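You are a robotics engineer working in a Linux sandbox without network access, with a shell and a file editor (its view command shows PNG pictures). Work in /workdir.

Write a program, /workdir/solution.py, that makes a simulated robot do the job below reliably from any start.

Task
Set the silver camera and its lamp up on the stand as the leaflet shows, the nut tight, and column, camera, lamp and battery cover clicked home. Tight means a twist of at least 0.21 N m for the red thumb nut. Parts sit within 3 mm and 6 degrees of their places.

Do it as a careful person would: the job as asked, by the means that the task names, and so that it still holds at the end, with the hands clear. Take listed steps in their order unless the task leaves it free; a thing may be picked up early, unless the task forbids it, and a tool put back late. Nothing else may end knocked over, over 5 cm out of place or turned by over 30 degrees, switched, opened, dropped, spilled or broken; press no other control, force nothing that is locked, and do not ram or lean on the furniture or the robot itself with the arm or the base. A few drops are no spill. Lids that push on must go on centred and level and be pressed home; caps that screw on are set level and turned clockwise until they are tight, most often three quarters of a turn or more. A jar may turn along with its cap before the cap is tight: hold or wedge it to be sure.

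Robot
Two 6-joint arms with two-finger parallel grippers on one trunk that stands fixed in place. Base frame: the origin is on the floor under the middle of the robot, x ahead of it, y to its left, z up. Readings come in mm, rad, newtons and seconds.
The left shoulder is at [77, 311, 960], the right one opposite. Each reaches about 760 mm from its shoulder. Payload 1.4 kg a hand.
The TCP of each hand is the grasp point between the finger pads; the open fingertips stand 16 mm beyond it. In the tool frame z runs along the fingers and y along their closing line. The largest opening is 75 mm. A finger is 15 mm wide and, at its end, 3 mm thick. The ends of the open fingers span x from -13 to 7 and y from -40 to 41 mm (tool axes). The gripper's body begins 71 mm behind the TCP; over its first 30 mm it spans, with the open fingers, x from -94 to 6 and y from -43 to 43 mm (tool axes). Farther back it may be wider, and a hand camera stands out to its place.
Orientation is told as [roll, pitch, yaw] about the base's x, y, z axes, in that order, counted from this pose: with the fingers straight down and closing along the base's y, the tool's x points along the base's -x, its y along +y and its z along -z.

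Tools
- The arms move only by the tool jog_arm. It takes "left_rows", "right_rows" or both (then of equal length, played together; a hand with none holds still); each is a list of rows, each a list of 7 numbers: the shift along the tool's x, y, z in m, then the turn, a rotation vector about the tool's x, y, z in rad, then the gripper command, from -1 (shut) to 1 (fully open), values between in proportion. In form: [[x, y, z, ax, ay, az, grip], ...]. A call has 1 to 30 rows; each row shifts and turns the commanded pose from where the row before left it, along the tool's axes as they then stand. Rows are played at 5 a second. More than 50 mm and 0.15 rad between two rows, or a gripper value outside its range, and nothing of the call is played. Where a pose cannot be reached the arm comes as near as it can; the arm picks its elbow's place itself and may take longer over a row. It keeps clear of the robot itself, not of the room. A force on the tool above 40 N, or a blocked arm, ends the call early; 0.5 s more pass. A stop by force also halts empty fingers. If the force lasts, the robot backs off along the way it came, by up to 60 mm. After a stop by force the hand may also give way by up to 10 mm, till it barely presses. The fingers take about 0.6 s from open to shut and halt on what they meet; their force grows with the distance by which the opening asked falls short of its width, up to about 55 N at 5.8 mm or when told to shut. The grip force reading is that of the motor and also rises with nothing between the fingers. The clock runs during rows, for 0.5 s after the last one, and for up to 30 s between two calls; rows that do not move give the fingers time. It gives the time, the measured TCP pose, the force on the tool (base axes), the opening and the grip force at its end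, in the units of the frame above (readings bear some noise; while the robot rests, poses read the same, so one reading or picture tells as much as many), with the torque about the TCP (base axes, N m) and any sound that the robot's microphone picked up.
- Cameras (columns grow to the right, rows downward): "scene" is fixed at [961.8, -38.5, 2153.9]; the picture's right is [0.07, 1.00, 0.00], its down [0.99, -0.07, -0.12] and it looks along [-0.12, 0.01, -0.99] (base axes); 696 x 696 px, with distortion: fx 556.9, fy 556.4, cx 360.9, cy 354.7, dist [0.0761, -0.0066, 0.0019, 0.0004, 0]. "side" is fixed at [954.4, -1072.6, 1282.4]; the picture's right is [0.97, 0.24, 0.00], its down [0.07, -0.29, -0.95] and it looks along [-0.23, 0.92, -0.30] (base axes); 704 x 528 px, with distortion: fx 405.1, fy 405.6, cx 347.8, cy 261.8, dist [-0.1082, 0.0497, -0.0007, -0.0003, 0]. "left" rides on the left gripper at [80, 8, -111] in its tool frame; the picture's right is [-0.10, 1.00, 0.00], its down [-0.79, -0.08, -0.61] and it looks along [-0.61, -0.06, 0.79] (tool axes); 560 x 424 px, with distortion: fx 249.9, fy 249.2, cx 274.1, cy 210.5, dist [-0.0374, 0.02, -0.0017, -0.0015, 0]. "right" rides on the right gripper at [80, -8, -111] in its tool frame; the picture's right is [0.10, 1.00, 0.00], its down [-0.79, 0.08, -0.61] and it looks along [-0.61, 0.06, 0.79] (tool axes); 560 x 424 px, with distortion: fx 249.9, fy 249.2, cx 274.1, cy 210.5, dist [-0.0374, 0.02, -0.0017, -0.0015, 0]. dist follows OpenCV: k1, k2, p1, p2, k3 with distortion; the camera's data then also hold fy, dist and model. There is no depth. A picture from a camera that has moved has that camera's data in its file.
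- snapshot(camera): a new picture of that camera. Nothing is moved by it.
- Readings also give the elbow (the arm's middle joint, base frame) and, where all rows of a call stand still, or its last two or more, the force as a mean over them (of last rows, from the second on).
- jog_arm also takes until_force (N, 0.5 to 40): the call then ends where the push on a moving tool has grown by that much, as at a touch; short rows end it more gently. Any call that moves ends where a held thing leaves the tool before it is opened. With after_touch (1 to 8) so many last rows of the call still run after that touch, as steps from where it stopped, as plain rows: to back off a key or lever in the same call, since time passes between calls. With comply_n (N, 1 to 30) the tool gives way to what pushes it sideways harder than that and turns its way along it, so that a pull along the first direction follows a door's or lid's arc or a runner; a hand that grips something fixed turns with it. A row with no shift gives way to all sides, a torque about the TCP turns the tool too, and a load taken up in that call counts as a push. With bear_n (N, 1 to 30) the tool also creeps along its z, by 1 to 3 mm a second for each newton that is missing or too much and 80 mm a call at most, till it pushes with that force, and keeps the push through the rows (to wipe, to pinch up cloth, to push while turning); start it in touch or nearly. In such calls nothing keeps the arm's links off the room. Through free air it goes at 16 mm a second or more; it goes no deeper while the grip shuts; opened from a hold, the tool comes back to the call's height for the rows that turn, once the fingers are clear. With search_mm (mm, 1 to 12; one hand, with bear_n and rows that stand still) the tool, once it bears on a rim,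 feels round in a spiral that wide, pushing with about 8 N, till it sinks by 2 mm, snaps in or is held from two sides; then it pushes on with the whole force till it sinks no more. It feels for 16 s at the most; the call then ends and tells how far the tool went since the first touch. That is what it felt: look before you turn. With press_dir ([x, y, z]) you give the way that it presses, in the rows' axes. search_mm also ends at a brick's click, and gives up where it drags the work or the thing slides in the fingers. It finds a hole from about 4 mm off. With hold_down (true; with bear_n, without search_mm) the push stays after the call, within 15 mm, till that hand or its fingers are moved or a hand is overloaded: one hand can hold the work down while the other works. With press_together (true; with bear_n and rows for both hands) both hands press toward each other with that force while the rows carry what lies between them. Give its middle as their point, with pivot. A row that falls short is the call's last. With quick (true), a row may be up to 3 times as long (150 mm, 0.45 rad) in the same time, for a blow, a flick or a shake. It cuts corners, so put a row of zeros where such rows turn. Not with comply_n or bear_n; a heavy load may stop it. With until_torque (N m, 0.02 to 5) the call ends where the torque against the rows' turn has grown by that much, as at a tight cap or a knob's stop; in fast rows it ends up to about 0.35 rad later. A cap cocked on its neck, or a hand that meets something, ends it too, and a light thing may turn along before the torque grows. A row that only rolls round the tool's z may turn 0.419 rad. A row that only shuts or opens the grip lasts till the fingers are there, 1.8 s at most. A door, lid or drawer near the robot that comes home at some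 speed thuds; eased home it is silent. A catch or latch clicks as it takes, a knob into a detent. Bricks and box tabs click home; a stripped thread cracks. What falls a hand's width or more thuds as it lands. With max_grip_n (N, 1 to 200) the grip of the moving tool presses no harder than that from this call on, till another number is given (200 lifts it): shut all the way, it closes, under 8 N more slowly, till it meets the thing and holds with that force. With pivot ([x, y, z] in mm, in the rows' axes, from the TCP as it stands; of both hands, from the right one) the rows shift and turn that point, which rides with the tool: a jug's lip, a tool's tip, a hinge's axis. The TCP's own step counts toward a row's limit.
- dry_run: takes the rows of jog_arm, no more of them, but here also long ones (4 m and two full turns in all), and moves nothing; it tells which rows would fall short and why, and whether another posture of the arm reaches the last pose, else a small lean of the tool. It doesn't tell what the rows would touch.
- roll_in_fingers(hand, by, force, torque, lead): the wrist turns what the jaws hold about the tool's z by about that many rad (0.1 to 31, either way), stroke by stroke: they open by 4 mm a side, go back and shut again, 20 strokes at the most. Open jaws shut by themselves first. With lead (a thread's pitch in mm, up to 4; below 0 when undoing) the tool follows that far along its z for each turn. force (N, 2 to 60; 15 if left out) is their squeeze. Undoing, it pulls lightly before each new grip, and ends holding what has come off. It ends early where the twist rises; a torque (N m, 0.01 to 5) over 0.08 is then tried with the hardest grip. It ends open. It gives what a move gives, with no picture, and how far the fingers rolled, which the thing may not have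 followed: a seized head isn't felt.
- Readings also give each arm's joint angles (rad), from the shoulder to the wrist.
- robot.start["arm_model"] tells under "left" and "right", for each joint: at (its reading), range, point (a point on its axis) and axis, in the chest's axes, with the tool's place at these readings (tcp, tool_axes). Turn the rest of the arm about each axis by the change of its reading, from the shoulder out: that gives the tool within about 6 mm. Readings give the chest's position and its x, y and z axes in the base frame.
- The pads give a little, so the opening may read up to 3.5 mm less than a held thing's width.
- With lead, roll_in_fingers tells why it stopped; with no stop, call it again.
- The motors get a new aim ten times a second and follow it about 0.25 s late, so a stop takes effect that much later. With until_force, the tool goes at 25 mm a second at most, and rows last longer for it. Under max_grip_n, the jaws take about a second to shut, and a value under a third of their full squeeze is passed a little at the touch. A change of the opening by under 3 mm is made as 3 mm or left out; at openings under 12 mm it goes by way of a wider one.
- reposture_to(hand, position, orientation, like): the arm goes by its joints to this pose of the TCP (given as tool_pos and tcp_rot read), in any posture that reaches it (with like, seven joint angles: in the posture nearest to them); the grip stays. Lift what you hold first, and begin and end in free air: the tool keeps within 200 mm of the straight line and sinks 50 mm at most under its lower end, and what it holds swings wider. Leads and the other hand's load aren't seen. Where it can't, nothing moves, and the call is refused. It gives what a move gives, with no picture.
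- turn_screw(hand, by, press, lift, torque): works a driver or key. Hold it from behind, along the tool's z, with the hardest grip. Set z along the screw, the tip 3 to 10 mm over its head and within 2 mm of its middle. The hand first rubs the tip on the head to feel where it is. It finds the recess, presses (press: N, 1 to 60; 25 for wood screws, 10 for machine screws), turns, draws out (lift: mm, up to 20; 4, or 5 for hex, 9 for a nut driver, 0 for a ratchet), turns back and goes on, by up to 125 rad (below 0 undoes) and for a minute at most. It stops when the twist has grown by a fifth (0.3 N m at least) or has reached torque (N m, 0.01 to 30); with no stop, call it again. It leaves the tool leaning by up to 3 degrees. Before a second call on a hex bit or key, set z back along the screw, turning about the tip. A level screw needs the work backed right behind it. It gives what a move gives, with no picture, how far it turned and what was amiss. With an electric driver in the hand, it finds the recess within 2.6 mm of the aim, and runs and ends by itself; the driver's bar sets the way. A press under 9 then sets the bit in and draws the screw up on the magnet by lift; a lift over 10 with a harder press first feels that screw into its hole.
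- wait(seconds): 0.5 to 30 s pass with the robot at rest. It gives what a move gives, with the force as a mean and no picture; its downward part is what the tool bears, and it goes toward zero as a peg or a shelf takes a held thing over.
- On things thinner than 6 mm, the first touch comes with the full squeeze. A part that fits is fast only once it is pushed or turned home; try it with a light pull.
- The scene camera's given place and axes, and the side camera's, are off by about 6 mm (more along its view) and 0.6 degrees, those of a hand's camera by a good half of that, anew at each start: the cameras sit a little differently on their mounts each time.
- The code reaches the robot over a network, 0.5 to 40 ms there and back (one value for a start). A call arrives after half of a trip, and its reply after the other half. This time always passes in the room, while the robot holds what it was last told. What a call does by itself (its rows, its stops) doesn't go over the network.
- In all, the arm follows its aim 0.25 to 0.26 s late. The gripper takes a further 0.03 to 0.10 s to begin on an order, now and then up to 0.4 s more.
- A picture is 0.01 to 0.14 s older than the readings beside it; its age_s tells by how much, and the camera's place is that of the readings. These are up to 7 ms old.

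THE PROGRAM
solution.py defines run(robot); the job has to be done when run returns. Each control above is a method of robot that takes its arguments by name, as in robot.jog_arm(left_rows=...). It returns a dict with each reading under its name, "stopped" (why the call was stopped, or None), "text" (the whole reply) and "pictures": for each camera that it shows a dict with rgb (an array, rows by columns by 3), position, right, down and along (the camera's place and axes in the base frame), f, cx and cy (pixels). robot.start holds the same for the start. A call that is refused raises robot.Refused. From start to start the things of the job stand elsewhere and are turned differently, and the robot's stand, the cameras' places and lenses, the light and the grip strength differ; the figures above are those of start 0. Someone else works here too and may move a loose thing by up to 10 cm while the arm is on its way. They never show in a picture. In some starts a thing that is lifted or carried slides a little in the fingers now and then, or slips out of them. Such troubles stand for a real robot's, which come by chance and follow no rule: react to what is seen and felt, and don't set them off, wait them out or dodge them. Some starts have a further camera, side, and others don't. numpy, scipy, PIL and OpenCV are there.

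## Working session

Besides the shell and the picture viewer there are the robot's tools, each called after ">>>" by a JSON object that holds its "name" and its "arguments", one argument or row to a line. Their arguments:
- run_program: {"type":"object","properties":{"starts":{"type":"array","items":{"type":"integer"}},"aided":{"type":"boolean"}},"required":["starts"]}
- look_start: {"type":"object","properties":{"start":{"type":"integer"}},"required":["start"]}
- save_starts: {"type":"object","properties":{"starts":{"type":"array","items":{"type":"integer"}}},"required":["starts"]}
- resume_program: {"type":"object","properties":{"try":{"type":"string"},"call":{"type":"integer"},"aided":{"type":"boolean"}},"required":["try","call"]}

Start 0 reads:
time_s: 0.0
left_tool_pos: [260.2, 462.2, 976.2]
left_tcp_rot: [0.002, 0.019, 0.014]
left_wrist_force: [-0.3, 0.7, 0.0]
left_wrist_torque: [-0.01, 0.03, -0.04]
left_gripper_width: 75.0
left_finger_force: 0.2
left_joint angles: [-0.581, 0.096, 0.0, 1.744, 1.319, 1.583, -0.567]
left_elbow: [97.8, 324.9, 1223.0]
right_tool_pos: [307.3, -123.9, 977.2]
right_tcp_rot: [0.014, 0.005, 0.018]
right_wrist_force: [0.0, -0.4, 0.5]
right_wrist_torque: [-0.01, 0.01, -0.01]
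right_gripper_width: 75.0
right_finger_force: 0.0
right_joint angles: [0.539, 0.26, 0.0, 1.541, 1.337, 1.557, 0.522]
right_elbow: [136.0, -255.0, 1214.9]
chest position: [-0.0, 0.1, 960.1]
chest axes: [[1.0, 0.0, 0.0], [0.0, 1.0, 0.0], [0.0, 0.0, 1.0]]
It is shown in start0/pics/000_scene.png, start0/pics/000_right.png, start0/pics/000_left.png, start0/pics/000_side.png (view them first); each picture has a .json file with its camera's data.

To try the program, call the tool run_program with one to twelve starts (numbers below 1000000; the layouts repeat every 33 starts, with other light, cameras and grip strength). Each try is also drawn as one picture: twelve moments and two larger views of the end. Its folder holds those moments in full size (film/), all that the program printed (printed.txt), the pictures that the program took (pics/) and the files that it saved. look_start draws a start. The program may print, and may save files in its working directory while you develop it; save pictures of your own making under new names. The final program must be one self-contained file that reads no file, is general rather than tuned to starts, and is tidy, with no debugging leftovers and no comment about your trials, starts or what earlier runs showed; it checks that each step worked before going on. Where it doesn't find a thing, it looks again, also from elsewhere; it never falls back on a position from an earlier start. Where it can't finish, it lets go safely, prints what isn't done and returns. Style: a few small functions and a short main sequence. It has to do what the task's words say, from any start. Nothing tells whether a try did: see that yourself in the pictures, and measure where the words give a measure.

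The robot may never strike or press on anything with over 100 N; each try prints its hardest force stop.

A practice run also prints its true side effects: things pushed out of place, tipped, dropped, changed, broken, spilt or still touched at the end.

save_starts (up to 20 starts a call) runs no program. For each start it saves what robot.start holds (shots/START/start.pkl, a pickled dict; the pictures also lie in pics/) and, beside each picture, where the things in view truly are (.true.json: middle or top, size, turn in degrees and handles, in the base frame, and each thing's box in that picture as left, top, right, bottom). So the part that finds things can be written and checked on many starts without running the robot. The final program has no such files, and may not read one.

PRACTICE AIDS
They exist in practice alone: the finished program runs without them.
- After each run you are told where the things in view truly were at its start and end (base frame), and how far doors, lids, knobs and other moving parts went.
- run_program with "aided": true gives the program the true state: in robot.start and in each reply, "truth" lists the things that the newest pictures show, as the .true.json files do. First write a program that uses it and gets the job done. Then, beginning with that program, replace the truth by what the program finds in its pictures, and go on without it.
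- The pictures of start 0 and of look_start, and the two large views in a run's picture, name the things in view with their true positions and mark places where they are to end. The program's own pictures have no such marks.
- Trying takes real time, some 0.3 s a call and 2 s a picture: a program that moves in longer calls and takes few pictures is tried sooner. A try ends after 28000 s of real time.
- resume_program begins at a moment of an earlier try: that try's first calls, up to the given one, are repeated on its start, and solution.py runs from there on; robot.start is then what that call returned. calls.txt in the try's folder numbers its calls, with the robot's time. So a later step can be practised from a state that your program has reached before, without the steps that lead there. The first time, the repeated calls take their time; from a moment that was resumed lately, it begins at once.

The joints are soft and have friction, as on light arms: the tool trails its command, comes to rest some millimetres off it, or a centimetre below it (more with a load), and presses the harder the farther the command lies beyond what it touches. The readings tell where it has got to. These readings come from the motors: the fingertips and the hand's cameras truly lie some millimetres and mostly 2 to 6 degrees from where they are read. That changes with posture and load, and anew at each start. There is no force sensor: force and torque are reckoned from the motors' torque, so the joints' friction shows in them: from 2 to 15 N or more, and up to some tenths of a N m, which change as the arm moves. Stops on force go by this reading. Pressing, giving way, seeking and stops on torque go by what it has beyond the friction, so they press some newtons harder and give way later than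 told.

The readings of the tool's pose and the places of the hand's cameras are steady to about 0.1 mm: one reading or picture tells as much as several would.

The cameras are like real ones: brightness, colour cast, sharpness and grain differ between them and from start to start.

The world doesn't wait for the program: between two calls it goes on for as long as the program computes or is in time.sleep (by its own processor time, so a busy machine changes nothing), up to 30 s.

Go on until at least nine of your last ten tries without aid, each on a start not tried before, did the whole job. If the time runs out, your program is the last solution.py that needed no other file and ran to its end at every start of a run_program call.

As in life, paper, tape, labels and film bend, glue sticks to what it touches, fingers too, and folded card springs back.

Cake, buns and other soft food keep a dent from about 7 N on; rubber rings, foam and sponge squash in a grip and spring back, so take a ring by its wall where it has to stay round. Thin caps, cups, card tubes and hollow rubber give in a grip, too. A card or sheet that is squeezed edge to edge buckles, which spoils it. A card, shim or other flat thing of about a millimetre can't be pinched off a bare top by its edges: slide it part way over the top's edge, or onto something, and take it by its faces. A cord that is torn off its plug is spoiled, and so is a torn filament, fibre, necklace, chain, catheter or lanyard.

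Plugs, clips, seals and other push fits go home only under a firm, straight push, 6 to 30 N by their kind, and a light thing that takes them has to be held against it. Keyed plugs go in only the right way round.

```bash
cd /workdir; ls -laR . | head -50; cat start0/pics/*.json; nproc; free -g; python3 -c "import cv2, numpy, scipy; print(cv2.__version__, numpy.__version__, scipy.__version__)"; pip list 2>/dev/null
```

```text
.:
total 16
drwxr-xr-x  4 agent agent 4096 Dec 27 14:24 .
drwxr-xr-x 22 root  root  4096 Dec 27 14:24 ..
drwxr-xr-x  2 agent agent 4096 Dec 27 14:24 pics
drwxr-xr-x  3 agent agent 4096 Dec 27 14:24 start0

./pics:
total 8
drwxr-xr-x 2 agent agent 4096 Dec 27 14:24 .
drwxr-xr-x 4 agent agent 4096 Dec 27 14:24 ..

./start0:
total 12
drwxr-xr-x 3 agent agent 4096 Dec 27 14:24 .
drwxr-xr-x 4 agent agent 4096 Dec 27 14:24 ..
drwxr-xr-x 2 agent agent 4096 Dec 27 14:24 pics

./start0/pics:
total 1984
drwxr-xr-x 2 agent agent   4096 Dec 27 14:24 .
drwxr-xr-x 3 agent agent   4096 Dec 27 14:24 ..
-rw-r--r-- 1 agent agent    276 Jan  1  1970 000_left.json
-rw-r--r-- 1 agent agent 372771 Jan  1  1970 000_left.png
-rw-r--r-- 1 agent agent    273 Jan  1  1970 000_right.json
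-rw-r--r-- 1 agent agent 378107 Jan  1  1970 000_right.png
-rw-r--r-- 1 agent agent    272 Jan  1  1970 000_scene.json
-rw-r--r-- 1 agent agent 696689 Jan  1  1970 000_scene.png
-rw-r--r-- 1 agent agent    277 Jan  1  1970 000_side.json
-rw-r--r-- 1 agent agent 546119 Jan  1  1970 000_side.png
{"position": [181.4, 468.9, 1088.3], "right": [0.0831, 0.9966, -0.0016], "down": [0.8005, -0.0658, 0.5958], "along": [0.5936, -0.0507, -0.8031], "f": 249.9, "cx": 274.1, "cy": 210.5, "fy": 249.2, "dist": [-0.0374, 0.02, -0.0017, -0.0015, 0], "model": "radial", "age_s": 0.117}{"position": [227.3, -135.4, 1089.0], "right": [-0.1145, 0.9933, 0.013], "down": [0.7892, 0.083, 0.6084], "along": [0.6034, 0.0798, -0.7935], "f": 249.9, "cx": 274.1, "cy": 210.5, "fy": 249.2, "dist": [-0.0374, 0.02, -0.0017, -0.0015, 0], "model": "radial", "age_s": 0.124}{"position": [961.8, -38.5, 2153.9], "right": [0.0697, 0.9976, 0.0], "down": [0.9909, -0.0693, -0.1154], "along": [-0.1151, 0.008, -0.9933], "f": 556.9, "cx": 360.9, "cy": 354.7, "fy": 556.4, "dist": [0.0761, -0.0066, 0.0019, 0.0004, 0], "model": "radial", "age_s": 0.123}{"position": [954.4, -1072.6, 1282.4], "right": [0.9697, 0.2444, 0.0], "down": [0.0742, -0.2945, -0.9528], "along": [-0.2328, 0.9239, -0.3037], "f": 405.1, "cx": 347.8, "cy": 261.8, "fy": 405.6, "dist": [-0.1082, 0.0497, -0.0007, -0.0003, 0], "model": "radial", "age_s": 0.111}2
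               total        used        free      shared  buff/cache   available
Mem:               3           0           3           0           0           3
Swap:              0           0           0
4.12.0 2.3.5 1.16.1
```

View /workdir/start0/pics/000_scene.png

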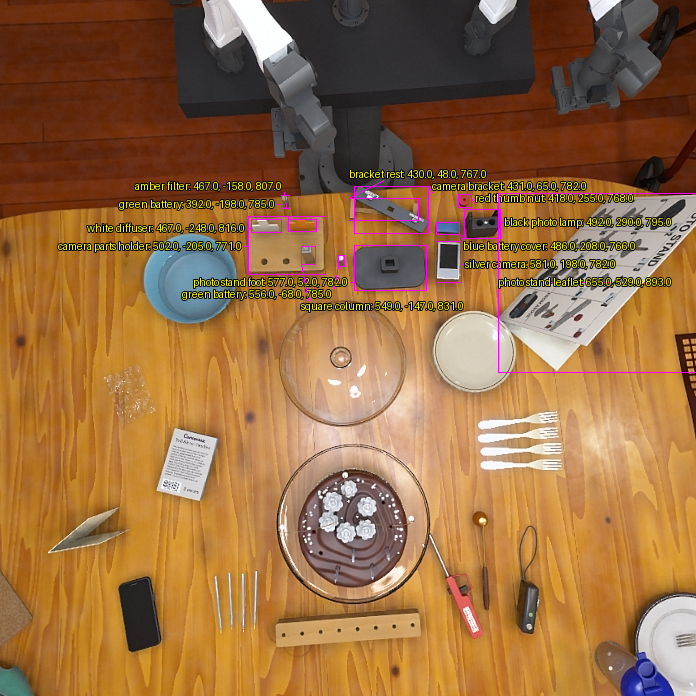

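View /workdir/start0/pics/000_right.png

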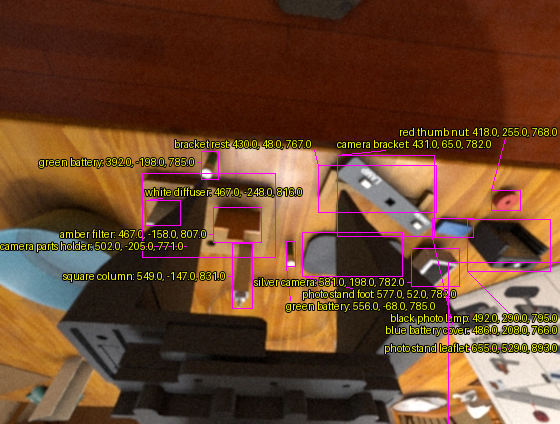

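View /workdir/start0/pics/000_left.png

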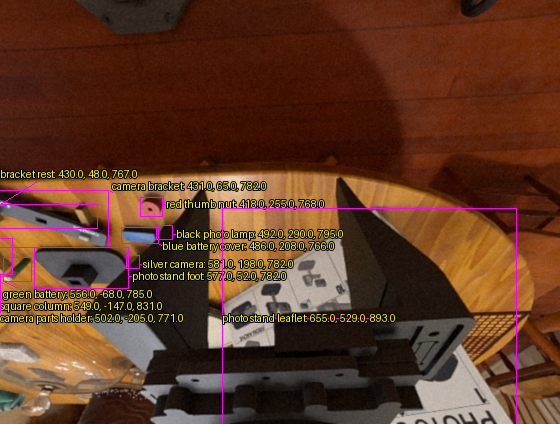

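View /workdir/start0/pics/000_side.png

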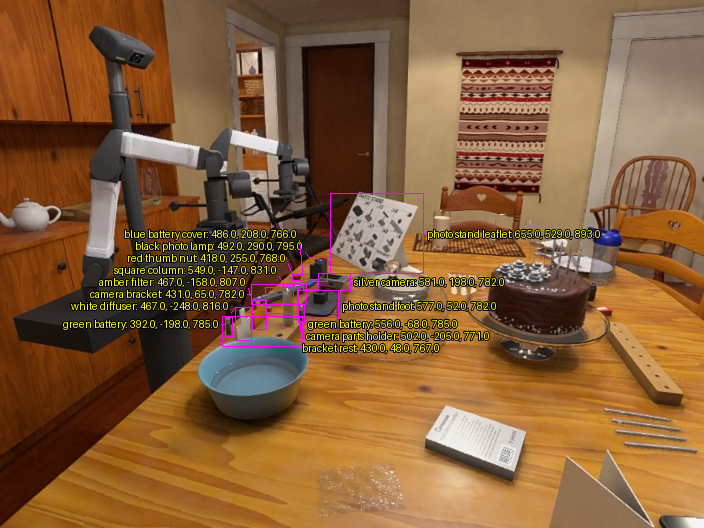

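>>> {"name": "save_starts", "arguments": {
  "starts": [0,1,2,3,4,5,6,7,8,9,10,11,12,13,14,15,16,17,18,19]
}}

```text
shots/0: start.pkl, pics/000_scene.true.json, pics/000_right.true.json, pics/000_left.true.json, pics/000_side.true.json
shots/1: start.pkl, pics/000_scene.true.json, pics/000_right.true.json, pics/000_left.true.json, pics/000_side.true.json
shots/2: start.pkl, pics/000_scene.true.json, pics/000_right.true.json, pics/000_left.true.json, pics/000_side.true.json
shots/3: start.pkl, pics/000_scene.true.json, pics/000_right.true.json, pics/000_left.true.json, pics/000_side.true.json
shots/4: start.pkl, pics/000_scene.true.json, pics/000_right.true.json, pics/000_left.true.json, pics/000_side.true.json
shots/5: start.pkl, pics/000_scene.true.json, pics/000_right.true.json, pics/000_left.true.json, pics/000_side.true.json
shots/6: start.pkl, pics/000_scene.true.json, pics/000_right.true.json, pics/000_left.true.json, pics/000_side.true.json
shots/7: start.pkl, pics/000_scene.true.json, pics/000_right.true.json, pics/000_left.true.json, pics/000_side.true.json
shots/8: start.pkl, pics/000_scene.true.json, pics/000_right.true.json, pics/000_left.true.json, pics/000_side.true.json
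shots/9: start.pkl, pics/000_scene.true.json, pics/000_right.true.json, pics/000_left.true.json, pics/000_side.true.json
shots/10: start.pkl, pics/000_scene.true.json, pics/000_right.true.json, pics/000_left.true.json, pics/000_side.true.json
shots/11: start.pkl, pics/000_scene.true.json, pics/000_right.true.json, pics/000_left.true.json, pics/000_side.true.json
shots/12: start.pkl, pics/000_scene.true.json, pics/000_right.true.json, pics/000_left.true.json, pics/000_side.true.json
shots/13: start.pkl, pics/000_scene.true.json, pics/000_right.true.json, pics/000_left.true.json, pics/000_side.true.json
shots/14: start.pkl, pics/000_scene.true.json, pics/000_right.true.json, pics/000_left.true.json, pics/000_side.true.json
shots/15: start.pkl, pics/000_scene.true.json, pics/000_right.true.json, pics/000_left.true.json, pics/000_side.true.json
shots/16: start.pkl, pics/000_scene.true.json, pics/000_right.true.json, pics/000_left.true.json, pics/000_side.true.json
shots/17: start.pkl, pics/000_scene.true.json, pics/000_right.true.json, pics/000_left.true.json, pics/000_side.true.json
shots/18: start.pkl, pics/000_scene.true.json, pics/000_right.true.json, pics/000_left.true.json, pics/000_side.true.json
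shots/19: start.pkl, pics/000_scene.true.json, pics/000_right.true.json, pics/000_left.true.json, pics/000_side.true.json
```

```bash
cd /workdir; ls -R shots/0; cat shots/0/pics/000_scene.true.json; python3 -c "
import pickle
d=pickle.load(open('shots/0/start.pkl','rb'))
for k,v in d.items():
    if k=='pictures':
        for c,p in v.items(): print(c,{a:(b if a!='rgb' else b.shape) for a,b in p.items()})
    else: print(k,v)
"
```

```text
shots/0:
pics
start.pkl

shots/0/pics:
000_left.json
000_left.png
000_left.true.json
000_right.json
000_right.png
000_right.true.json
000_scene.json
000_scene.png
000_scene.true.json
000_side.json
000_side.png
000_side.true.json
{"time_s": 0.0, "things": [{"name": "photo stand foot", "centre": [577.0, 52.0, 782.0], "size": [180.0, 110.0, 45.0], "yaw": -91.0, "tilt": 0, "foot_top_z": [760.0, 805.0], "box": [354, 245, 426, 290]}, {"name": "camera bracket", "centre": [431.0, 65.0, 782.0], "size": [200.0, 36.0, 17.0], "yaw": -122.0, "tilt": 0, "foot_top_z": [774.0, 791.0], "box": [354, 186, 428, 233]}, {"name": "green battery", "centre": [392.0, -198.0, 785.0], "size": [14.0, 14.0, 50.0], "yaw": -26.0, "tilt": 0, "foot_top_z": [760.0, 810.0], "box": [281, 195, 289, 208]}, {"name": "green battery", "centre": [556.0, -68.0, 785.0], "size": [14.0, 14.0, 50.0], "yaw": 138.0, "tilt": 0, "foot_top_z": [760.0, 810.0], "box": [338, 255, 344, 266]}, {"name": "amber filter", "centre": [467.0, -158.0, 807.0], "size": [64.0, 3.0, 83.0], "yaw": -93.0, "tilt": 2, "foot_top_z": [766.0, 849.0], "box": [288, 219, 316, 231]}, {"name": "white diffuser", "centre": [467.0, -248.0, 816.0], "size": [64.0, 3.0, 100.0], "yaw": -93.0, "tilt": 2, "foot_top_z": [766.0, 866.0], "box": [251, 219, 281, 232]}, {"name": "square column", "centre": [549.0, -147.0, 831.0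], "size": [22.0, 16.0, 130.0], "yaw": -93.0, "tilt": 0, "foot_top_z": [766.0, 896.0], "box": [301, 246, 315, 264]}, {"name": "red thumb nut", "centre": [418.0, 255.0, 768.0], "size": [30.0, 30.0, 17.0], "yaw": 34.0, "tilt": 0, "foot_top_z": [760.0, 777.0], "box": [458, 194, 471, 207]}, {"name": "silver camera", "centre": [581.0, 198.0, 782.0], "size": [96.0, 44.0, 60.0], "yaw": 173.0, "tilt": 90, "foot_top_z": [760.0, 804.0], "box": [435, 241, 461, 282]}, {"name": "black photo lamp", "centre": [492.0, 290.0, 795.0], "size": [73.0, 48.0, 70.0], "yaw": -90.0, "tilt": 0, "foot_top_z": [760.0, 830.0], "box": [464, 209, 500, 238]}, {"name": "blue battery cover", "centre": [486.0, 208.0, 766.0], "size": [58.0, 26.0, 13.0], "yaw": 82.0, "tilt": 0, "foot_top_z": [760.0, 773.0], "box": [436, 222, 459, 234]}, {"name": "camera parts holder", "centre": [502.0, -205.0, 771.0], "size": [190.0, 140.0, 22.0], "yaw": -93.0, "tilt": 0, "foot_top_z": [760.0, 782.0], "box": [248, 216, 325, 274]}, {"name": "bracket rest", "centre": [430.0, 48.0, 767.0], "size": [172.0, 52.0, 14.0], "yaw": -99.0, "tilt": 0, "foot_top_z": [760.0, 774.0], "box": [349, 198, 418, 220]}, {"name": "photo stand leaflet", "centre": [655.0, 529.0, 893.0], "size": [420.0, 193.0, 265.0], "yaw": -47.0, "tilt": 0, "foot_top_z": [760.0, 1025.0], "box": [498, 193, 724, 372]}]}stopped None
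text time_s: 0.0
left_tool_pos: [260.2, 462.2, 976.2]
left_tcp_rot: [0.002, 0.019, 0.014]
left_wrist_force: [-0.3, 0.7, 0.0]
left_wrist_torque: [-0.01, 0.03, -0.04]
left_gripper_width: 75.0
left_finger_force: 0.2
left_joint angles: [-0.581, 0.096, 0.0, 1.744, 1.319, 1.583, -0.567]
left_elbow: [97.8, 324.9, 1223.0]
right_tool_pos: [307.3, -123.9, 977.2]
right_tcp_rot: [0.014, 0.005, 0.018]
right_wrist_force: [0.0, -0.4, 0.5]
right_wrist_torque: [-0.01, 0.01, -0.01]
right_gripper_width: 75.0
right_finger_force: 0.0
right_joint angles: [0.539, 0.26, 0.0, 1.541, 1.337, 1.557, 0.522]
right_elbow: [136.0, -255.0, 1214.9]
chest position: [-0.0, 0.1, 960.1]
chest axes: [[1.0, 0.0, 0.0], [0.0, 1.0, 0.0], [0.0, 0.0, 1.0]]
time_s 0.0
left_tool_pos [260.2, 462.2, 976.2]
left_tcp_rot [0.002, 0.019, 0.014]
left_wrist_force [-0.3, 0.7, 0.0]
left_wrist_torque [-0.01, 0.03, -0.04]
left_gripper_width 75.0
left_finger_force 0.2
left_joint angles [-0.581, 0.096, 0.0, 1.744, 1.319, 1.583, -0.567]
left_elbow [97.8, 324.9, 1223.0]
right_tool_pos [307.3, -123.9, 977.2]
right_tcp_rot [0.014, 0.005, 0.018]
right_wrist_force [0.0, -0.4, 0.5]
right_wrist_torque [-0.01, 0.01, -0.01]
right_gripper_width 75.0
right_finger_force 0.0
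right_joint angles [0.539, 0.26, 0.0, 1.541, 1.337, 1.557, 0.522]
right_elbow [136.0, -255.0, 1214.9]
chest position [-0.0, 0.1, 960.1]
chest axes [[1.0, 0.0, 0.0], [0.0, 1.0, 0.0], [0.0, 0.0, 1.0]]
scene {'position': array([ 961.8,  -38.5, 2153.9]), 'right': array([0.0697, 0.9976, 0.    ]), 'down': array([ 0.9909, -0.0693, -0.1154]), 'along': array([-0.1151,  0.008 , -0.9933]), 'f': 556.9, 'cx': 360.9, 'cy': 354.7, 'fy': 556.4, 'dist': array([ 0.0761, -0.0066,  0.0019,  0.0004,  0.    ]), 'model': 'radial', 'age_s': 0.123, 'rgb': (696, 696, 3)}
right {'position': array([ 227.3, -135.4, 1089. ]), 'right': array([-0.1145,  0.9933,  0.013 ]), 'down': array([0.7892, 0.083 , 0.6084]), 'along': array([ 0.6034,  0.0798, -0.7935]), 'f': 249.9, 'cx': 274.1, 'cy': 210.5, 'fy': 249.2, 'dist': array([-0.0374,  0.02  , -0.0017, -0.0015,  0.    ]), 'model': 'radial', 'age_s': 0.124, 'rgb': (424, 560, 3)}
left {'position': array([ 181.4,  468.9, 1088.3]), 'right': array([ 0.0831,  0.9966, -0.0016]), 'down': array([ 0.8005, -0.0658,  0.5958]), 'along': array([ 0.5936, -0.0507, -0.8031]), 'f': 249.9, 'cx': 274.1, 'cy': 210.5, 'fy': 249.2, 'dist': array([-0.0374,  0.02  , -0.0017, -0.0015,  0.    ]), 'model': 'radial', 'age_s': 0.117, 'rgb': (424, 560, 3)}
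side {'position': array([  954.4, -1072.6,  1282.4]), 'right': array([0.9697, 0.2444, 0.    ]), 'down': array([ 0.0742, -0.2945, -0.9528]), 'along': array([-0.2328,  0.9239, -0.3037]), 'f': 405.1, 'cx': 347.8, 'cy': 261.8, 'fy': 405.6, 'dist': array([-0.1082,  0.0497, -0.0007, -0.0003,  0.    ]), 'model': 'radial', 'age_s': 0.111, 'rgb': (528, 704, 3)}
arm_model {'left': {'at': [-0.58137, 0.09582, 0.0, 1.74358, 1.3186, 1.58232, -0.56671], 'range': [[-2.58309, 3.01942], [-1.53589, 2.05949], [0.0, 0.0], [0.03491, 3.05433], [-1.53589, 1.53589], [0.03491, 3.10669], [-2.05949, 2.05949]], 'point': [[60.0, 300.0, -40.9], [76.7, 311.0, 0.0], [76.7, 311.0, 0.0], [97.8, 324.8, 262.8], [308.6, 463.3, 255.6], [340.5, 484.3, 181.0], [306.8, 462.7, 146.4]], 'axis': [[0.0, 0.0, -1.0], [-0.5491, 0.8358, 0.0], [0.0, 0.0, 0.0], [-0.5491, 0.8358, 0.0], [-0.5491, 0.8358, 0.0], [0.8356, 0.549, -0.0164], [0.02, -0.0007, 0.9998]], 'slides': [False, False, False, False, False, False, False], 'tcp': [260.2, 462.1, 16.3], 'tool_axes': [[-0.9997, -0.0145, 0.02], [-0.0145, 0.9999, 0.001], [-0.02, 0.0007, -0.9998]]}, 'right': {'at': [0.53878, 0.26093, 0.0, 1.54165, 1.33727, 1.55666, 0.5215], 'range': [[-2.58309, 3.01942], [-1.53589, 2.05949], [0.0, 0.0], [0.03491, 3.05433], [-1.53589, 1.53589], [0.03491, 3.10669], [-2.05949, 2.05949]], 'point': [[60.0, -300.0, -40.9], [77.2, -289.7, 0.0], [77.2, -289.7, 0.0], [135.6, -254.8, 255.1], [352.1, -125.3, 257.2], [386.1, -105.0, 183.2], [352.0, -124.8, 147.9]], 'axis': [[0.0, 0.0, 1.0], [-0.5132, 0.8583, 0.0], [0.0, 0.0, 0.0], [-0.5132, 0.8583, 0.0], [-0.5132, 0.8583, 0.0], [-0.8583, -0.5132, -0.0017], [-0.0058, 0.013, -0.9999]], 'slides': [False, False, False, False, False, False, False], 'tcp': [307.2, -123.9, 17.1], 'tool_axes': [[-0.9998, -0.0173, 0.0056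], [-0.0173, 0.9998, 0.0131], [-0.0058, 0.013, -0.9999]]}}
```

>>> {"name": "save_starts", "arguments": {
  "starts": [20,21,22,23,24,25,26,27,28,29,30,31,32,33,34,35,36,37,38,39]
}}

```text
shots/20: start.pkl, pics/000_scene.true.json, pics/000_right.true.json, pics/000_left.true.json, pics/000_side.true.json
shots/21: start.pkl, pics/000_scene.true.json, pics/000_right.true.json, pics/000_left.true.json, pics/000_side.true.json
shots/22: start.pkl, pics/000_scene.true.json, pics/000_right.true.json, pics/000_left.true.json, pics/000_side.true.json
shots/23: start.pkl, pics/000_scene.true.json, pics/000_right.true.json, pics/000_left.true.json, pics/000_side.true.json
shots/24: start.pkl, pics/000_scene.true.json, pics/000_right.true.json, pics/000_left.true.json, pics/000_side.true.json
shots/25: start.pkl, pics/000_scene.true.json, pics/000_right.true.json, pics/000_left.true.json, pics/000_side.true.json
shots/26: start.pkl, pics/000_scene.true.json, pics/000_right.true.json, pics/000_left.true.json, pics/000_side.true.json
shots/27: start.pkl, pics/000_scene.true.json, pics/000_right.true.json, pics/000_left.true.json, pics/000_side.true.json
shots/28: start.pkl, pics/000_scene.true.json, pics/000_right.true.json, pics/000_left.true.json, pics/000_side.true.json
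shots/29: start.pkl, pics/000_scene.true.json, pics/000_right.true.json, pics/000_left.true.json, pics/000_side.true.json
shots/30: start.pkl, pics/000_scene.true.json, pics/000_right.true.json, pics/000_left.true.json, pics/000_side.true.json
shots/31: start.pkl, pics/000_scene.true.json, pics/000_right.true.json, pics/000_left.true.json, pics/000_side.true.json
shots/32: start.pkl, pics/000_scene.true.json, pics/000_right.true.json, pics/000_left.true.json, pics/000_side.true.json
shots/33: start.pkl, pics/000_scene.true.json, pics/000_right.true.json, pics/000_left.true.json, pics/000_side.true.json
shots/34: start.pkl, pics/000_scene.true.json, pics/000_right.true.json, pics/000_left.true.json, pics/000_side.true.json
shots/35: start.pkl, pics/000_scene.true.json, pics/000_right.true.json, pics/000_left.true.json, pics/000_side.true.json
shots/36: start.pkl, pics/000_scene.true.json, pics/000_right.true.json, pics/000_left.true.json, pics/000_side.true.json
shots/37: start.pkl, pics/000_scene.true.json, pics/000_right.true.json, pics/000_left.true.json, pics/000_side.true.json
shots/38: start.pkl, pics/000_scene.true.json, pics/000_right.true.json, pics/000_left.true.json, pics/000_side.true.json
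shots/39: start.pkl, pics/000_scene.true.json, pics/000_right.true.json, pics/000_left.true.json, pics/000_side.true.json
```

```bash
cd /workdir; python3 -c "
import pickle,json
for s in range(40):
    d=pickle.load(open(f'shots/{s}/start.pkl','rb'))
    t=json.load(open(f'shots/{s}/pics/000_scene.true.json'))['things']
    print(s, list(d['pictures']), d['chest position'], d['left_tool_pos'], d['right_tool_pos'], d['pictures']['scene']['position'], d['pictures']['scene']['rgb'].shape, d['pictures']['scene']['f'], d['pictures']['left']['rgb'].shape, d['pictures']['left']['f'])
    if s<8:
      for x in t: print('   ',x['name'],x['centre'],x['size'],x['yaw'],x['tilt'])
"
mkdir -p v; python3 -c "
import cv2,numpy as np
ims=[cv2.resize(cv2.imread(f'shots/{s}/pics/000_scene.png'),(696,696)) for s in range(6)]
cv2.imwrite('v/a.png',np.vstack([np.hstack(ims[:3]),np.hstack(ims[3:])]))
"
```

```text
0 ['scene', 'right', 'left', 'side'] [-0.0, 0.1, 960.1] [260.2, 462.2, 976.2] [307.3, -123.9, 977.2] [ 961.8  -38.5 2153.9] (696, 696, 3) 556.9 (424, 560, 3) 249.9
    photo stand foot [577.0, 52.0, 782.0] [180.0, 110.0, 45.0] -91.0 0
    camera bracket [431.0, 65.0, 782.0] [200.0, 36.0, 17.0] -122.0 0
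    green battery [392.0, -198.0, 785.0] [14.0, 14.0, 50.0] -26.0 0
    green battery [556.0, -68.0, 785.0] [14.0, 14.0, 50.0] 138.0 0
    amber filter [467.0, -158.0, 807.0] [64.0, 3.0, 83.0] -93.0 2
    white diffuser [467.0, -248.0, 816.0] [64.0, 3.0, 100.0] -93.0 2
    square column [549.0, -147.0, 831.0] [22.0, 16.0, 130.0] -93.0 0
    red thumb nut [418.0, 255.0, 768.0] [30.0, 30.0, 17.0] 34.0 0
    silver camera [581.0, 198.0, 782.0] [96.0, 44.0, 60.0] 173.0 90
    black photo lamp [492.0, 290.0, 795.0] [73.0, 48.0, 70.0] -90.0 0
    blue battery cover [486.0, 208.0, 766.0] [58.0, 26.0, 13.0] 82.0 0
    camera parts holder [502.0, -205.0, 771.0] [190.0, 140.0, 22.0] -93.0 0
    bracket rest [430.0, 48.0, 767.0] [172.0, 52.0, 14.0] -99.0 0
    photo stand leaflet [655.0, 529.0, 893.0] [420.0, 193.0, 265.0] -47.0 0
1 ['scene', 'right', 'left', 'side'] [-0.0, 0.1, 960.1] [294.3, 157.4, 976.7] [315.6, -106.1, 977.5] [1089.1   19.3 2068.1] (696, 696, 3) 516.1 (424, 560, 3) 249.9
    photo stand foot [527.0, 48.0, 782.0] [180.0, 110.0, 45.0] -92.0 0
    camera bracket [385.0, 112.0, 782.0] [200.0, 36.0, 17.0] -90.0 0
    green battery [557.0, -115.0, 785.0] [14.0, 14.0, 50.0] -173.0 0
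    green battery [438.0, -43.0, 785.0] [14.0, 14.0, 50.0] 59.0 0
    amber filter [373.0, -135.0, 807.0] [64.0, 3.0, 83.0] -84.0 2
    white diffuser [386.0, -224.0, 816.0] [64.0, 3.0, 100.0] -84.0 2
    square column [452.0, -111.0, 831.0] [22.0, 16.0, 130.0] -84.0 0
    red thumb nut [351.0, 323.0, 768.0] [30.0, 30.0, 17.0] -83.0 0
    silver camera [532.0, 220.0, 782.0] [96.0, 44.0, 60.0] 7.0 90
    black photo lamp [431.0, 281.0, 795.0] [73.0, 48.0, 70.0] -100.0 0
    blue battery cover [348.0, 414.0, 766.0] [58.0, 26.0, 13.0] -109.0 0
    bracket rest [385.0, 112.0, 767.0] [172.0, 52.0, 14.0] -90.0 0
    camera parts holder [414.0, -176.0, 771.0] [190.0, 140.0, 22.0] -84.0 0
    blue washing bowl [540.0, -430.0, 801.0] [220.0, 214.0, 82.0] 0.0 0
2 ['scene', 'right', 'left', 'side'] [0.0, 0.1, 959.9] [295.6, 404.4, 976.1] [209.7, -507.1, 975.7] [ 789.3 -394.  2109.4] (696, 696, 3) 669.4 (424, 560, 3) 249.9
    photo stand foot [582.0, -101.0, 782.0] [180.0, 110.0, 45.0] -96.0 0
    camera bracket [465.0, -43.0, 779.0] [200.0, 36.0, 17.0] 90.0 14
    green battery [407.0, -302.0, 785.0] [14.0, 14.0, 50.0] 118.0 0
    green battery [631.0, -340.0, 785.0] [14.0, 14.0, 50.0] -120.0 0
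    amber filter [473.0, -309.0, 807.0] [64.0, 3.0, 83.0] -93.0 2
    white diffuser [472.0, -399.0, 816.0] [64.0, 3.0, 100.0] -93.0 2
    square column [555.0, -298.0, 831.0] [22.0, 16.0, 130.0] -93.0 0
    red thumb nut [407.0, 147.0, 768.0] [30.0, 30.0, 17.0] 25.0 0
    silver camera [579.0, 78.0, 782.0] [96.0, 44.0, 60.0] -68.0 90
    black photo lamp [494.0, 125.0, 795.0] [73.0, 48.0, 70.0] -90.0 0
    blue battery cover [469.0, 45.0, 767.0] [58.0, 26.0, 13.0] 30.0 0
    photo stand leaflet [655.0, 378.0, 893.0] [420.0, 193.0, 265.0] -48.0 0
    camera parts holder [507.0, -356.0, 771.0] [190.0, 140.0, 22.0] -93.0 0
    blue washing bowl [590.0, -580.0, 801.0] [220.0, 214.0, 82.0] 0.0 0
3 ['scene', 'right', 'left', 'side'] [-0.0, 0.2, 960.1] [270.9, 33.5, 978.9] [339.4, -201.3, 977.5] [ 668.9 -147.5 2065.1] (696, 696, 3) 514.1 (424, 560, 3) 249.9
    photo stand foot [473.0, -109.0, 782.0] [180.0, 110.0, 45.0] -75.0 0
    camera bracket [349.0, -84.0, 782.0] [200.0, 36.0, 17.0] -93.0 0
    green battery [287.0, -112.0, 785.0] [14.0, 14.0, 50.0] 62.0 0
    green battery [521.0, -266.0, 785.0] [14.0, 14.0, 50.0] -113.0 0
    amber filter [348.0, -289.0, 807.0] [64.0, 3.0, 83.0] -85.0 2
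    white diffuser [358.0, -379.0, 816.0] [64.0, 3.0, 100.0] -85.0 2
    square column [428.0, -268.0, 831.0] [22.0, 16.0, 130.0] -85.0 0
    red thumb nut [298.0, 138.0, 768.0] [30.0, 30.0, 17.0] 57.0 0
    silver camera [520.0, 62.0, 790.0] [96.0, 44.0, 60.0] -90.0 0
    black photo lamp [418.0, 98.0, 784.0] [73.0, 48.0, 70.0] 52.0 90
    blue battery cover [320.0, 231.0, 766.0] [58.0, 26.0, 13.0] -85.0 0
    bracket rest [349.0, -84.0, 767.0] [172.0, 52.0, 14.0] -93.0 0
    camera parts holder [387.0, -331.0, 771.0] [190.0, 140.0, 22.0] -85.0 0
    glass cake dome [720.0, -230.0, 862.0] [300.0, 292.0, 204.0] 0.0 0
    blue washing bowl [490.0, -580.0, 801.0] [220.0, 214.0, 82.0] 0.0 0
4 ['scene', 'right', 'left', 'side'] [0.1, -0.1, 960.1] [253.4, 474.2, 974.1] [272.6, -451.7, 1013.6] [ 805.9  -17.9 2169.1] (696, 696, 3) 487.0 (424, 560, 3) 249.9
    photo stand foot [555.0, 42.0, 782.0] [180.0, 110.0, 45.0] -93.0 0
    camera bracket [397.0, 122.0, 768.0] [200.0, 36.0, 17.0] -87.0 0
    green battery [449.0, -291.0, 785.0] [14.0, 14.0, 50.0] 54.0 0
    green battery [462.0, -27.0, 785.0] [14.0, 14.0, 50.0] -132.0 0
    amber filter [451.0, -120.0, 807.0] [64.0, 3.0, 83.0] -90.0 2
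    white diffuser [454.0, -210.0, 816.0] [64.0, 3.0, 100.0] -90.0 2
    square column [533.0, -106.0, 831.0] [22.0, 16.0, 130.0] -90.0 0
    red thumb nut [425.0, 267.0, 768.0] [30.0, 30.0, 17.0] -94.0 0
    silver camera [612.0, 229.0, 782.0] [96.0, 44.0, 60.0] 124.0 90
    black photo lamp [514.0, 255.0, 784.0] [73.0, 48.0, 70.0] -93.0 90
    blue battery cover [412.0, 404.0, 766.0] [58.0, 26.0, 13.0] -94.0 0
    blue washing bowl [590.0, -430.0, 801.0] [220.0, 214.0, 82.0] 0.0 0
    photo stand leaflet [655.0, 528.0, 893.0] [420.0, 193.0, 265.0] -48.0 0
    camera parts holder [487.0, -166.0, 771.0] [190.0, 140.0, 22.0] -90.0 0
5 ['scene', 'right', 'left', 'side'] [0.1, 0.2, 960.1] [293.5, 155.7, 977.1] [303.0, -134.9, 977.5] [ 829.3  370.3 2161.8] (696, 696, 3) 570.6 (424, 560, 3) 249.9
    photo stand foot [588.0, 41.0, 782.0] [180.0, 110.0, 45.0] -96.0 0
    camera bracket [430.0, 60.0, 782.0] [200.0, 36.0, 17.0] -89.0 0
    green battery [423.0, -334.0, 785.0] [14.0, 14.0, 50.0] -82.0 0
    green battery [397.0, -174.0, 785.0] [14.0, 14.0, 50.0] -1.0 0
    amber filter [470.0, -136.0, 807.0] [64.0, 3.0, 83.0] -81.0 2
    white diffuser [487.0, -224.0, 816.0] [64.0, 3.0, 100.0] -81.0 2
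    square column [548.0, -108.0, 831.0] [22.0, 16.0, 130.0] -81.0 0
    red thumb nut [420.0, 234.0, 768.0] [30.0, 30.0, 17.0] -126.0 0
    silver camera [611.0, 251.0, 782.0] [96.0, 44.0, 60.0] -179.0 90
    black photo lamp [506.0, 244.0, 784.0] [73.0, 48.0, 70.0] 74.0 90
    blue battery cover [398.0, 368.0, 766.0] [58.0, 26.0, 13.0] 117.0 0
    bracket rest [430.0, 60.0, 767.0] [172.0, 52.0, 14.0] -89.0 0
    camera parts holder [513.0, -174.0, 771.0] [190.0, 140.0, 22.0] -81.0 0
    blue washing bowl [590.0, -430.0, 801.0] [220.0, 214.0, 82.0] 0.0 0
6 ['scene', 'right', 'left', 'side'] [0.1, 0.0, 960.1] [312.3, 121.1, 978.7] [315.0, -104.4, 979.0] [1142.8 -138.2 1974.3] (696, 696, 3) 587.5 (424, 560, 3) 249.9
    photo stand foot [403.0, 43.0, 782.0] [180.0, 110.0, 45.0] 77.0 0
    camera bracket [258.0, 47.0, 782.0] [200.0, 36.0, 17.0] 85.0 0
    green battery [484.0, -277.0, 785.0] [14.0, 14.0, 50.0] -78.0 0
    green battery [429.0, -232.0, 785.0] [14.0, 14.0, 50.0] -21.0 0
    amber filter [290.0, -124.0, 807.0] [64.0, 3.0, 83.0] -90.0 2
    white diffuser [293.0, -214.0, 816.0] [64.0, 3.0, 100.0] -90.0 2
    square column [372.0, -109.0, 831.0] [22.0, 16.0, 130.0] -90.0 0
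    red thumb nut [332.0, 187.0, 768.0] [30.0, 30.0, 17.0] -165.0 0
    silver camera [466.0, 209.0, 782.0] [96.0, 44.0, 60.0] 119.0 90
    black photo lamp [347.0, 282.0, 795.0] [73.0, 48.0, 70.0] -87.0 0
    blue battery cover [263.0, 260.0, 766.0] [58.0, 26.0, 13.0] 146.0 0
    camera parts holder [326.0, -169.0, 771.0] [190.0, 140.0, 22.0] -90.0 0
    bracket rest [271.0, 56.0, 767.0] [172.0, 52.0, 14.0] -93.0 0
    glass cake dome [670.0, -80.0, 862.0] [300.0, 292.0, 204.0] 0.0 0
    blue washing bowl [440.0, -430.0, 801.0] [220.0, 214.0, 82.0] 0.0 0
    side plate [660.0, 240.0, 789.0] [200.0, 197.0, 20.0] -25.0 0
7 ['scene', 'right', 'left', 'side'] [0.0, 0.0, 960.2] [318.9, 100.3, 978.3] [253.1, -97.3, 1026.5] [ 963.7 -161.  2169.6] (696, 696, 3) 618.0 (424, 560, 3) 249.9
    photo stand foot [516.0, 20.0, 782.0] [180.0, 110.0, 45.0] -102.0 0
    camera bracket [362.0, 30.0, 777.0] [200.0, 36.0, 17.0] -86.0 34
    green battery [369.0, -352.0, 785.0] [14.0, 14.0, 50.0] 103.0 0
    green battery [330.0, -126.0, 785.0] [14.0, 14.0, 50.0] 140.0 0
    amber filter [419.0, -169.0, 807.0] [64.0, 3.0, 83.0] -86.0 2
    white diffuser [428.0, -258.0, 816.0] [64.0, 3.0, 100.0] -86.0 2
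    square column [499.0, -148.0, 831.0] [22.0, 16.0, 130.0] -86.0 0
    red thumb nut [339.0, 200.0, 768.0] [30.0, 30.0, 17.0] -138.0 0
    silver camera [544.0, 203.0, 782.0] [96.0, 44.0, 60.0] 0.0 90
    black photo lamp [432.0, 216.0, 795.0] [73.0, 48.0, 70.0] -117.0 0
    blue battery cover [352.0, 280.0, 766.0] [58.0, 26.0, 13.0] 107.0 0
    bracket rest [398.0, 35.0, 767.0] [172.0, 52.0, 14.0] -86.0 0
    camera parts holder [458.0, -211.0, 771.0] [190.0, 140.0, 22.0] -86.0 0
8 ['scene', 'right', 'left', 'side'] [0.1, -0.1, 960.1] [333.1, 216.3, 977.0] [277.5, -438.1, 999.1] [ 772.1  452.8 2079.7] (696, 696, 3) 558.1 (424, 560, 3) 249.9
9 ['scene', 'right', 'left', 'side'] [0.0, -0.0, 960.0] [300.6, 152.1, 976.8] [291.6, -160.1, 976.3] [ 929.5 -139.  2039.3] (696, 696, 3) 479.4 (424, 560, 3) 249.9
10 ['scene', 'right', 'left', 'side'] [0.1, -0.0, 960.1] [289.4, 422.8, 974.9] [323.5, -225.1, 977.2] [ 947.7  321.1 2045.3] (696, 696, 3) 543.0 (424, 560, 3) 249.9
11 ['scene', 'right', 'left', 'side'] [0.0, 0.0, 960.1] [292.8, 410.5, 974.6] [215.9, -501.6, 974.5] [ 745.3 -114.9 2138.6] (696, 696, 3) 535.1 (424, 560, 3) 249.9
12 ['scene', 'right', 'left', 'side'] [0.2, 0.2, 960.0] [250.5, 475.0, 975.4] [271.2, -448.4, 973.3] [ 759.7  279.9 2140.8] (696, 696, 3) 497.4 (424, 560, 3) 249.9
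13 ['scene', 'right', 'left', 'side'] [0.1, 0.0, 960.1] [314.0, 241.6, 977.6] [295.5, -411.0, 1011.7] [ 947.    46.1 2059. ] (696, 696, 3) 472.5 (424, 560, 3) 249.9
14 ['scene', 'right', 'left', 'side'] [-0.1, -0.0, 960.0] [259.9, 466.8, 974.3] [267.9, -461.2, 995.8] [ 664.4 -324.5 2084. ] (696, 696, 3) 665.4 (424, 560, 3) 249.9
15 ['scene', 'right', 'left', 'side'] [-0.0, -0.1, 960.0] [263.5, 60.1, 1010.9] [228.3, -502.8, 975.8] [ 718.9 -157.3 2072. ] (696, 696, 3) 531.5 (424, 560, 3) 249.9
16 ['scene', 'right', 'left', 'side'] [-0.1, 0.1, 959.9] [307.3, 121.9, 977.6] [243.6, -118.3, 1027.4] [1017.2 -247.4 2035.2] (696, 696, 3) 523.8 (424, 560, 3) 249.9
17 ['scene', 'right', 'left', 'side'] [-0.2, 0.1, 959.9] [315.3, 239.6, 976.5] [287.8, -419.7, 972.6] [ 923.4  451.6 2071.9] (696, 696, 3) 458.9 (424, 560, 3) 249.9
18 ['scene', 'right', 'left', 'side'] [-0.1, -0.0, 959.9] [310.1, 119.5, 978.1] [252.6, -97.2, 1013.4] [1185.6  -49.4 2110.9] (696, 696, 3) 521.4 (424, 560, 3) 249.9
19 ['scene', 'right', 'left', 'side'] [-0.0, 0.0, 959.8] [264.7, 464.6, 975.0] [265.3, -464.8, 974.0] [ 548.1  107.7 2125.4] (696, 696, 3) 414.8 (424, 560, 3) 249.9
20 ['scene', 'right', 'left', 'side'] [0.1, 0.1, 960.0] [296.8, 406.1, 973.6] [216.0, -512.8, 1019.6] [ 807.   349.9 2053.1] (696, 696, 3) 546.2 (424, 560, 3) 249.9
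21 ['scene', 'right', 'left', 'side'] [0.2, 0.1, 959.9] [250.3, 107.2, 1030.4] [270.3, -452.1, 975.4] [ 437.5 -245.2 2032. ] (696, 696, 3) 500.5 (424, 560, 3) 249.9
22 ['scene', 'right', 'left', 'side'] [-0.0, 0.0, 960.2] [295.3, 154.6, 997.0] [306.0, -127.9, 1008.7] [1007.1  -68.8 2048.1] (696, 696, 3) 636.5 (424, 560, 3) 249.9
23 ['scene', 'right', 'left', 'side'] [-0.0, 0.0, 959.9] [259.7, 468.1, 1001.6] [265.5, -456.7, 1004.3] [ 826.2 -123.4 2125. ] (696, 696, 3) 482.1 (424, 560, 3) 249.9
24 ['scene', 'right', 'left', 'side'] [-0.0, 0.1, 959.9] [315.6, 101.9, 978.9] [288.9, -166.9, 977.9] [ 864.4   65.1 2169.6] (696, 696, 3) 474.6 (424, 560, 3) 249.9
25 ['scene', 'right', 'left', 'side'] [-0.0, 0.0, 959.9] [303.7, 135.4, 977.6] [270.4, -450.5, 974.5] [ 744.6  366.1 2115.6] (696, 696, 3) 530.4 (424, 560, 3) 249.9
26 ['scene', 'right', 'left', 'side'] [0.1, 0.2, 959.8] [308.6, 121.4, 978.2] [300.6, -139.2, 977.0] [ 921.9 -231.1 2147.4] (696, 696, 3) 477.5 (424, 560, 3) 249.9
27 ['scene', 'right', 'left', 'side'] [-0.0, -0.1, 960.0] [268.9, 449.1, 974.2] [254.9, -473.4, 1015.9] [ 411.7   16.8 2053. ] (696, 696, 3) 534.5 (424, 560, 3) 249.9
28 ['scene', 'right', 'left', 'side'] [0.0, -0.0, 960.0] [273.2, 15.2, 978.8] [215.2, -509.1, 1003.7] [1051.  -242.5 2073.6] (696, 696, 3) 633.5 (424, 560, 3) 249.9
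29 ['scene', 'right', 'left', 'side'] [0.0, 0.1, 960.2] [280.7, 435.3, 975.9] [242.7, -486.7, 975.4] [ 890.3  192.2 2120.5] (696, 696, 3) 589.5 (424, 560, 3) 249.9
30 ['scene', 'right', 'left', 'side'] [-0.1, -0.1, 960.0] [273.7, 444.3, 974.1] [250.4, -481.1, 973.9] [ 740.6  198.3 2126.2] (696, 696, 3) 448.0 (424, 560, 3) 249.9
31 ['scene', 'right', 'left', 'side'] [0.0, 0.1, 959.9] [278.9, 439.9, 973.5] [342.2, -201.2, 976.3] [ 903.7  402.2 2122.4] (696, 696, 3) 598.9 (424, 560, 3) 249.9
32 ['scene', 'right', 'left', 'side'] [-0.1, 0.2, 959.9] [260.0, 77.7, 1022.7] [297.1, -151.6, 977.0] [ 760.5 -322.7 1976.8] (696, 696, 3) 536.7 (424, 560, 3) 249.9
33 ['scene', 'right', 'left', 'side'] [0.2, -0.0, 959.9] [265.3, 465.4, 1016.3] [260.8, -460.3, 975.0] [ 526.5 -261.1 2075.2] (696, 696, 3) 542.2 (424, 560, 3) 249.9
34 ['scene', 'right', 'left', 'side'] [0.0, -0.1, 960.0] [293.4, 160.8, 977.0] [279.1, -440.8, 975.4] [ 686.2    7.3 2122.6] (696, 696, 3) 483.9 (424, 560, 3) 249.9
35 ['scene', 'right', 'left', 'side'] [0.2, -0.1, 960.1] [296.1, 404.7, 975.7] [284.6, -273.7, 1008.3] [ 869.6  157.5 2136.4] (696, 696, 3) 605.1 (424, 560, 3) 249.9
36 ['scene', 'right', 'left', 'side'] [0.2, -0.1, 960.0] [261.8, 68.0, 979.0] [319.2, -232.1, 1011.0] [ 840.8  355.3 2012.1] (696, 696, 3) 572.2 (424, 560, 3) 249.9
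37 ['scene', 'right', 'left', 'side'] [0.3, 0.1, 960.1] [254.4, 471.4, 1026.2] [270.0, -449.8, 999.7] [ 871.1  211.8 2162.3] (696, 696, 3) 620.9 (424, 560, 3) 249.9
38 ['scene', 'right', 'left', 'side'] [-0.1, 0.1, 960.0] [256.7, 466.4, 1011.0] [301.5, -138.3, 977.5] [ 673.1  -27.5 2191.3] (696, 696, 3) 525.9 (424, 560, 3) 249.9
39 ['scene', 'right', 'left', 'side'] [-0.2, 0.1, 960.1] [256.8, 95.7, 1028.2] [265.6, -460.0, 975.2] [ 833.6  -64.1 2077.8] (696, 696, 3) 529.8 (424, 560, 3) 249.9
```

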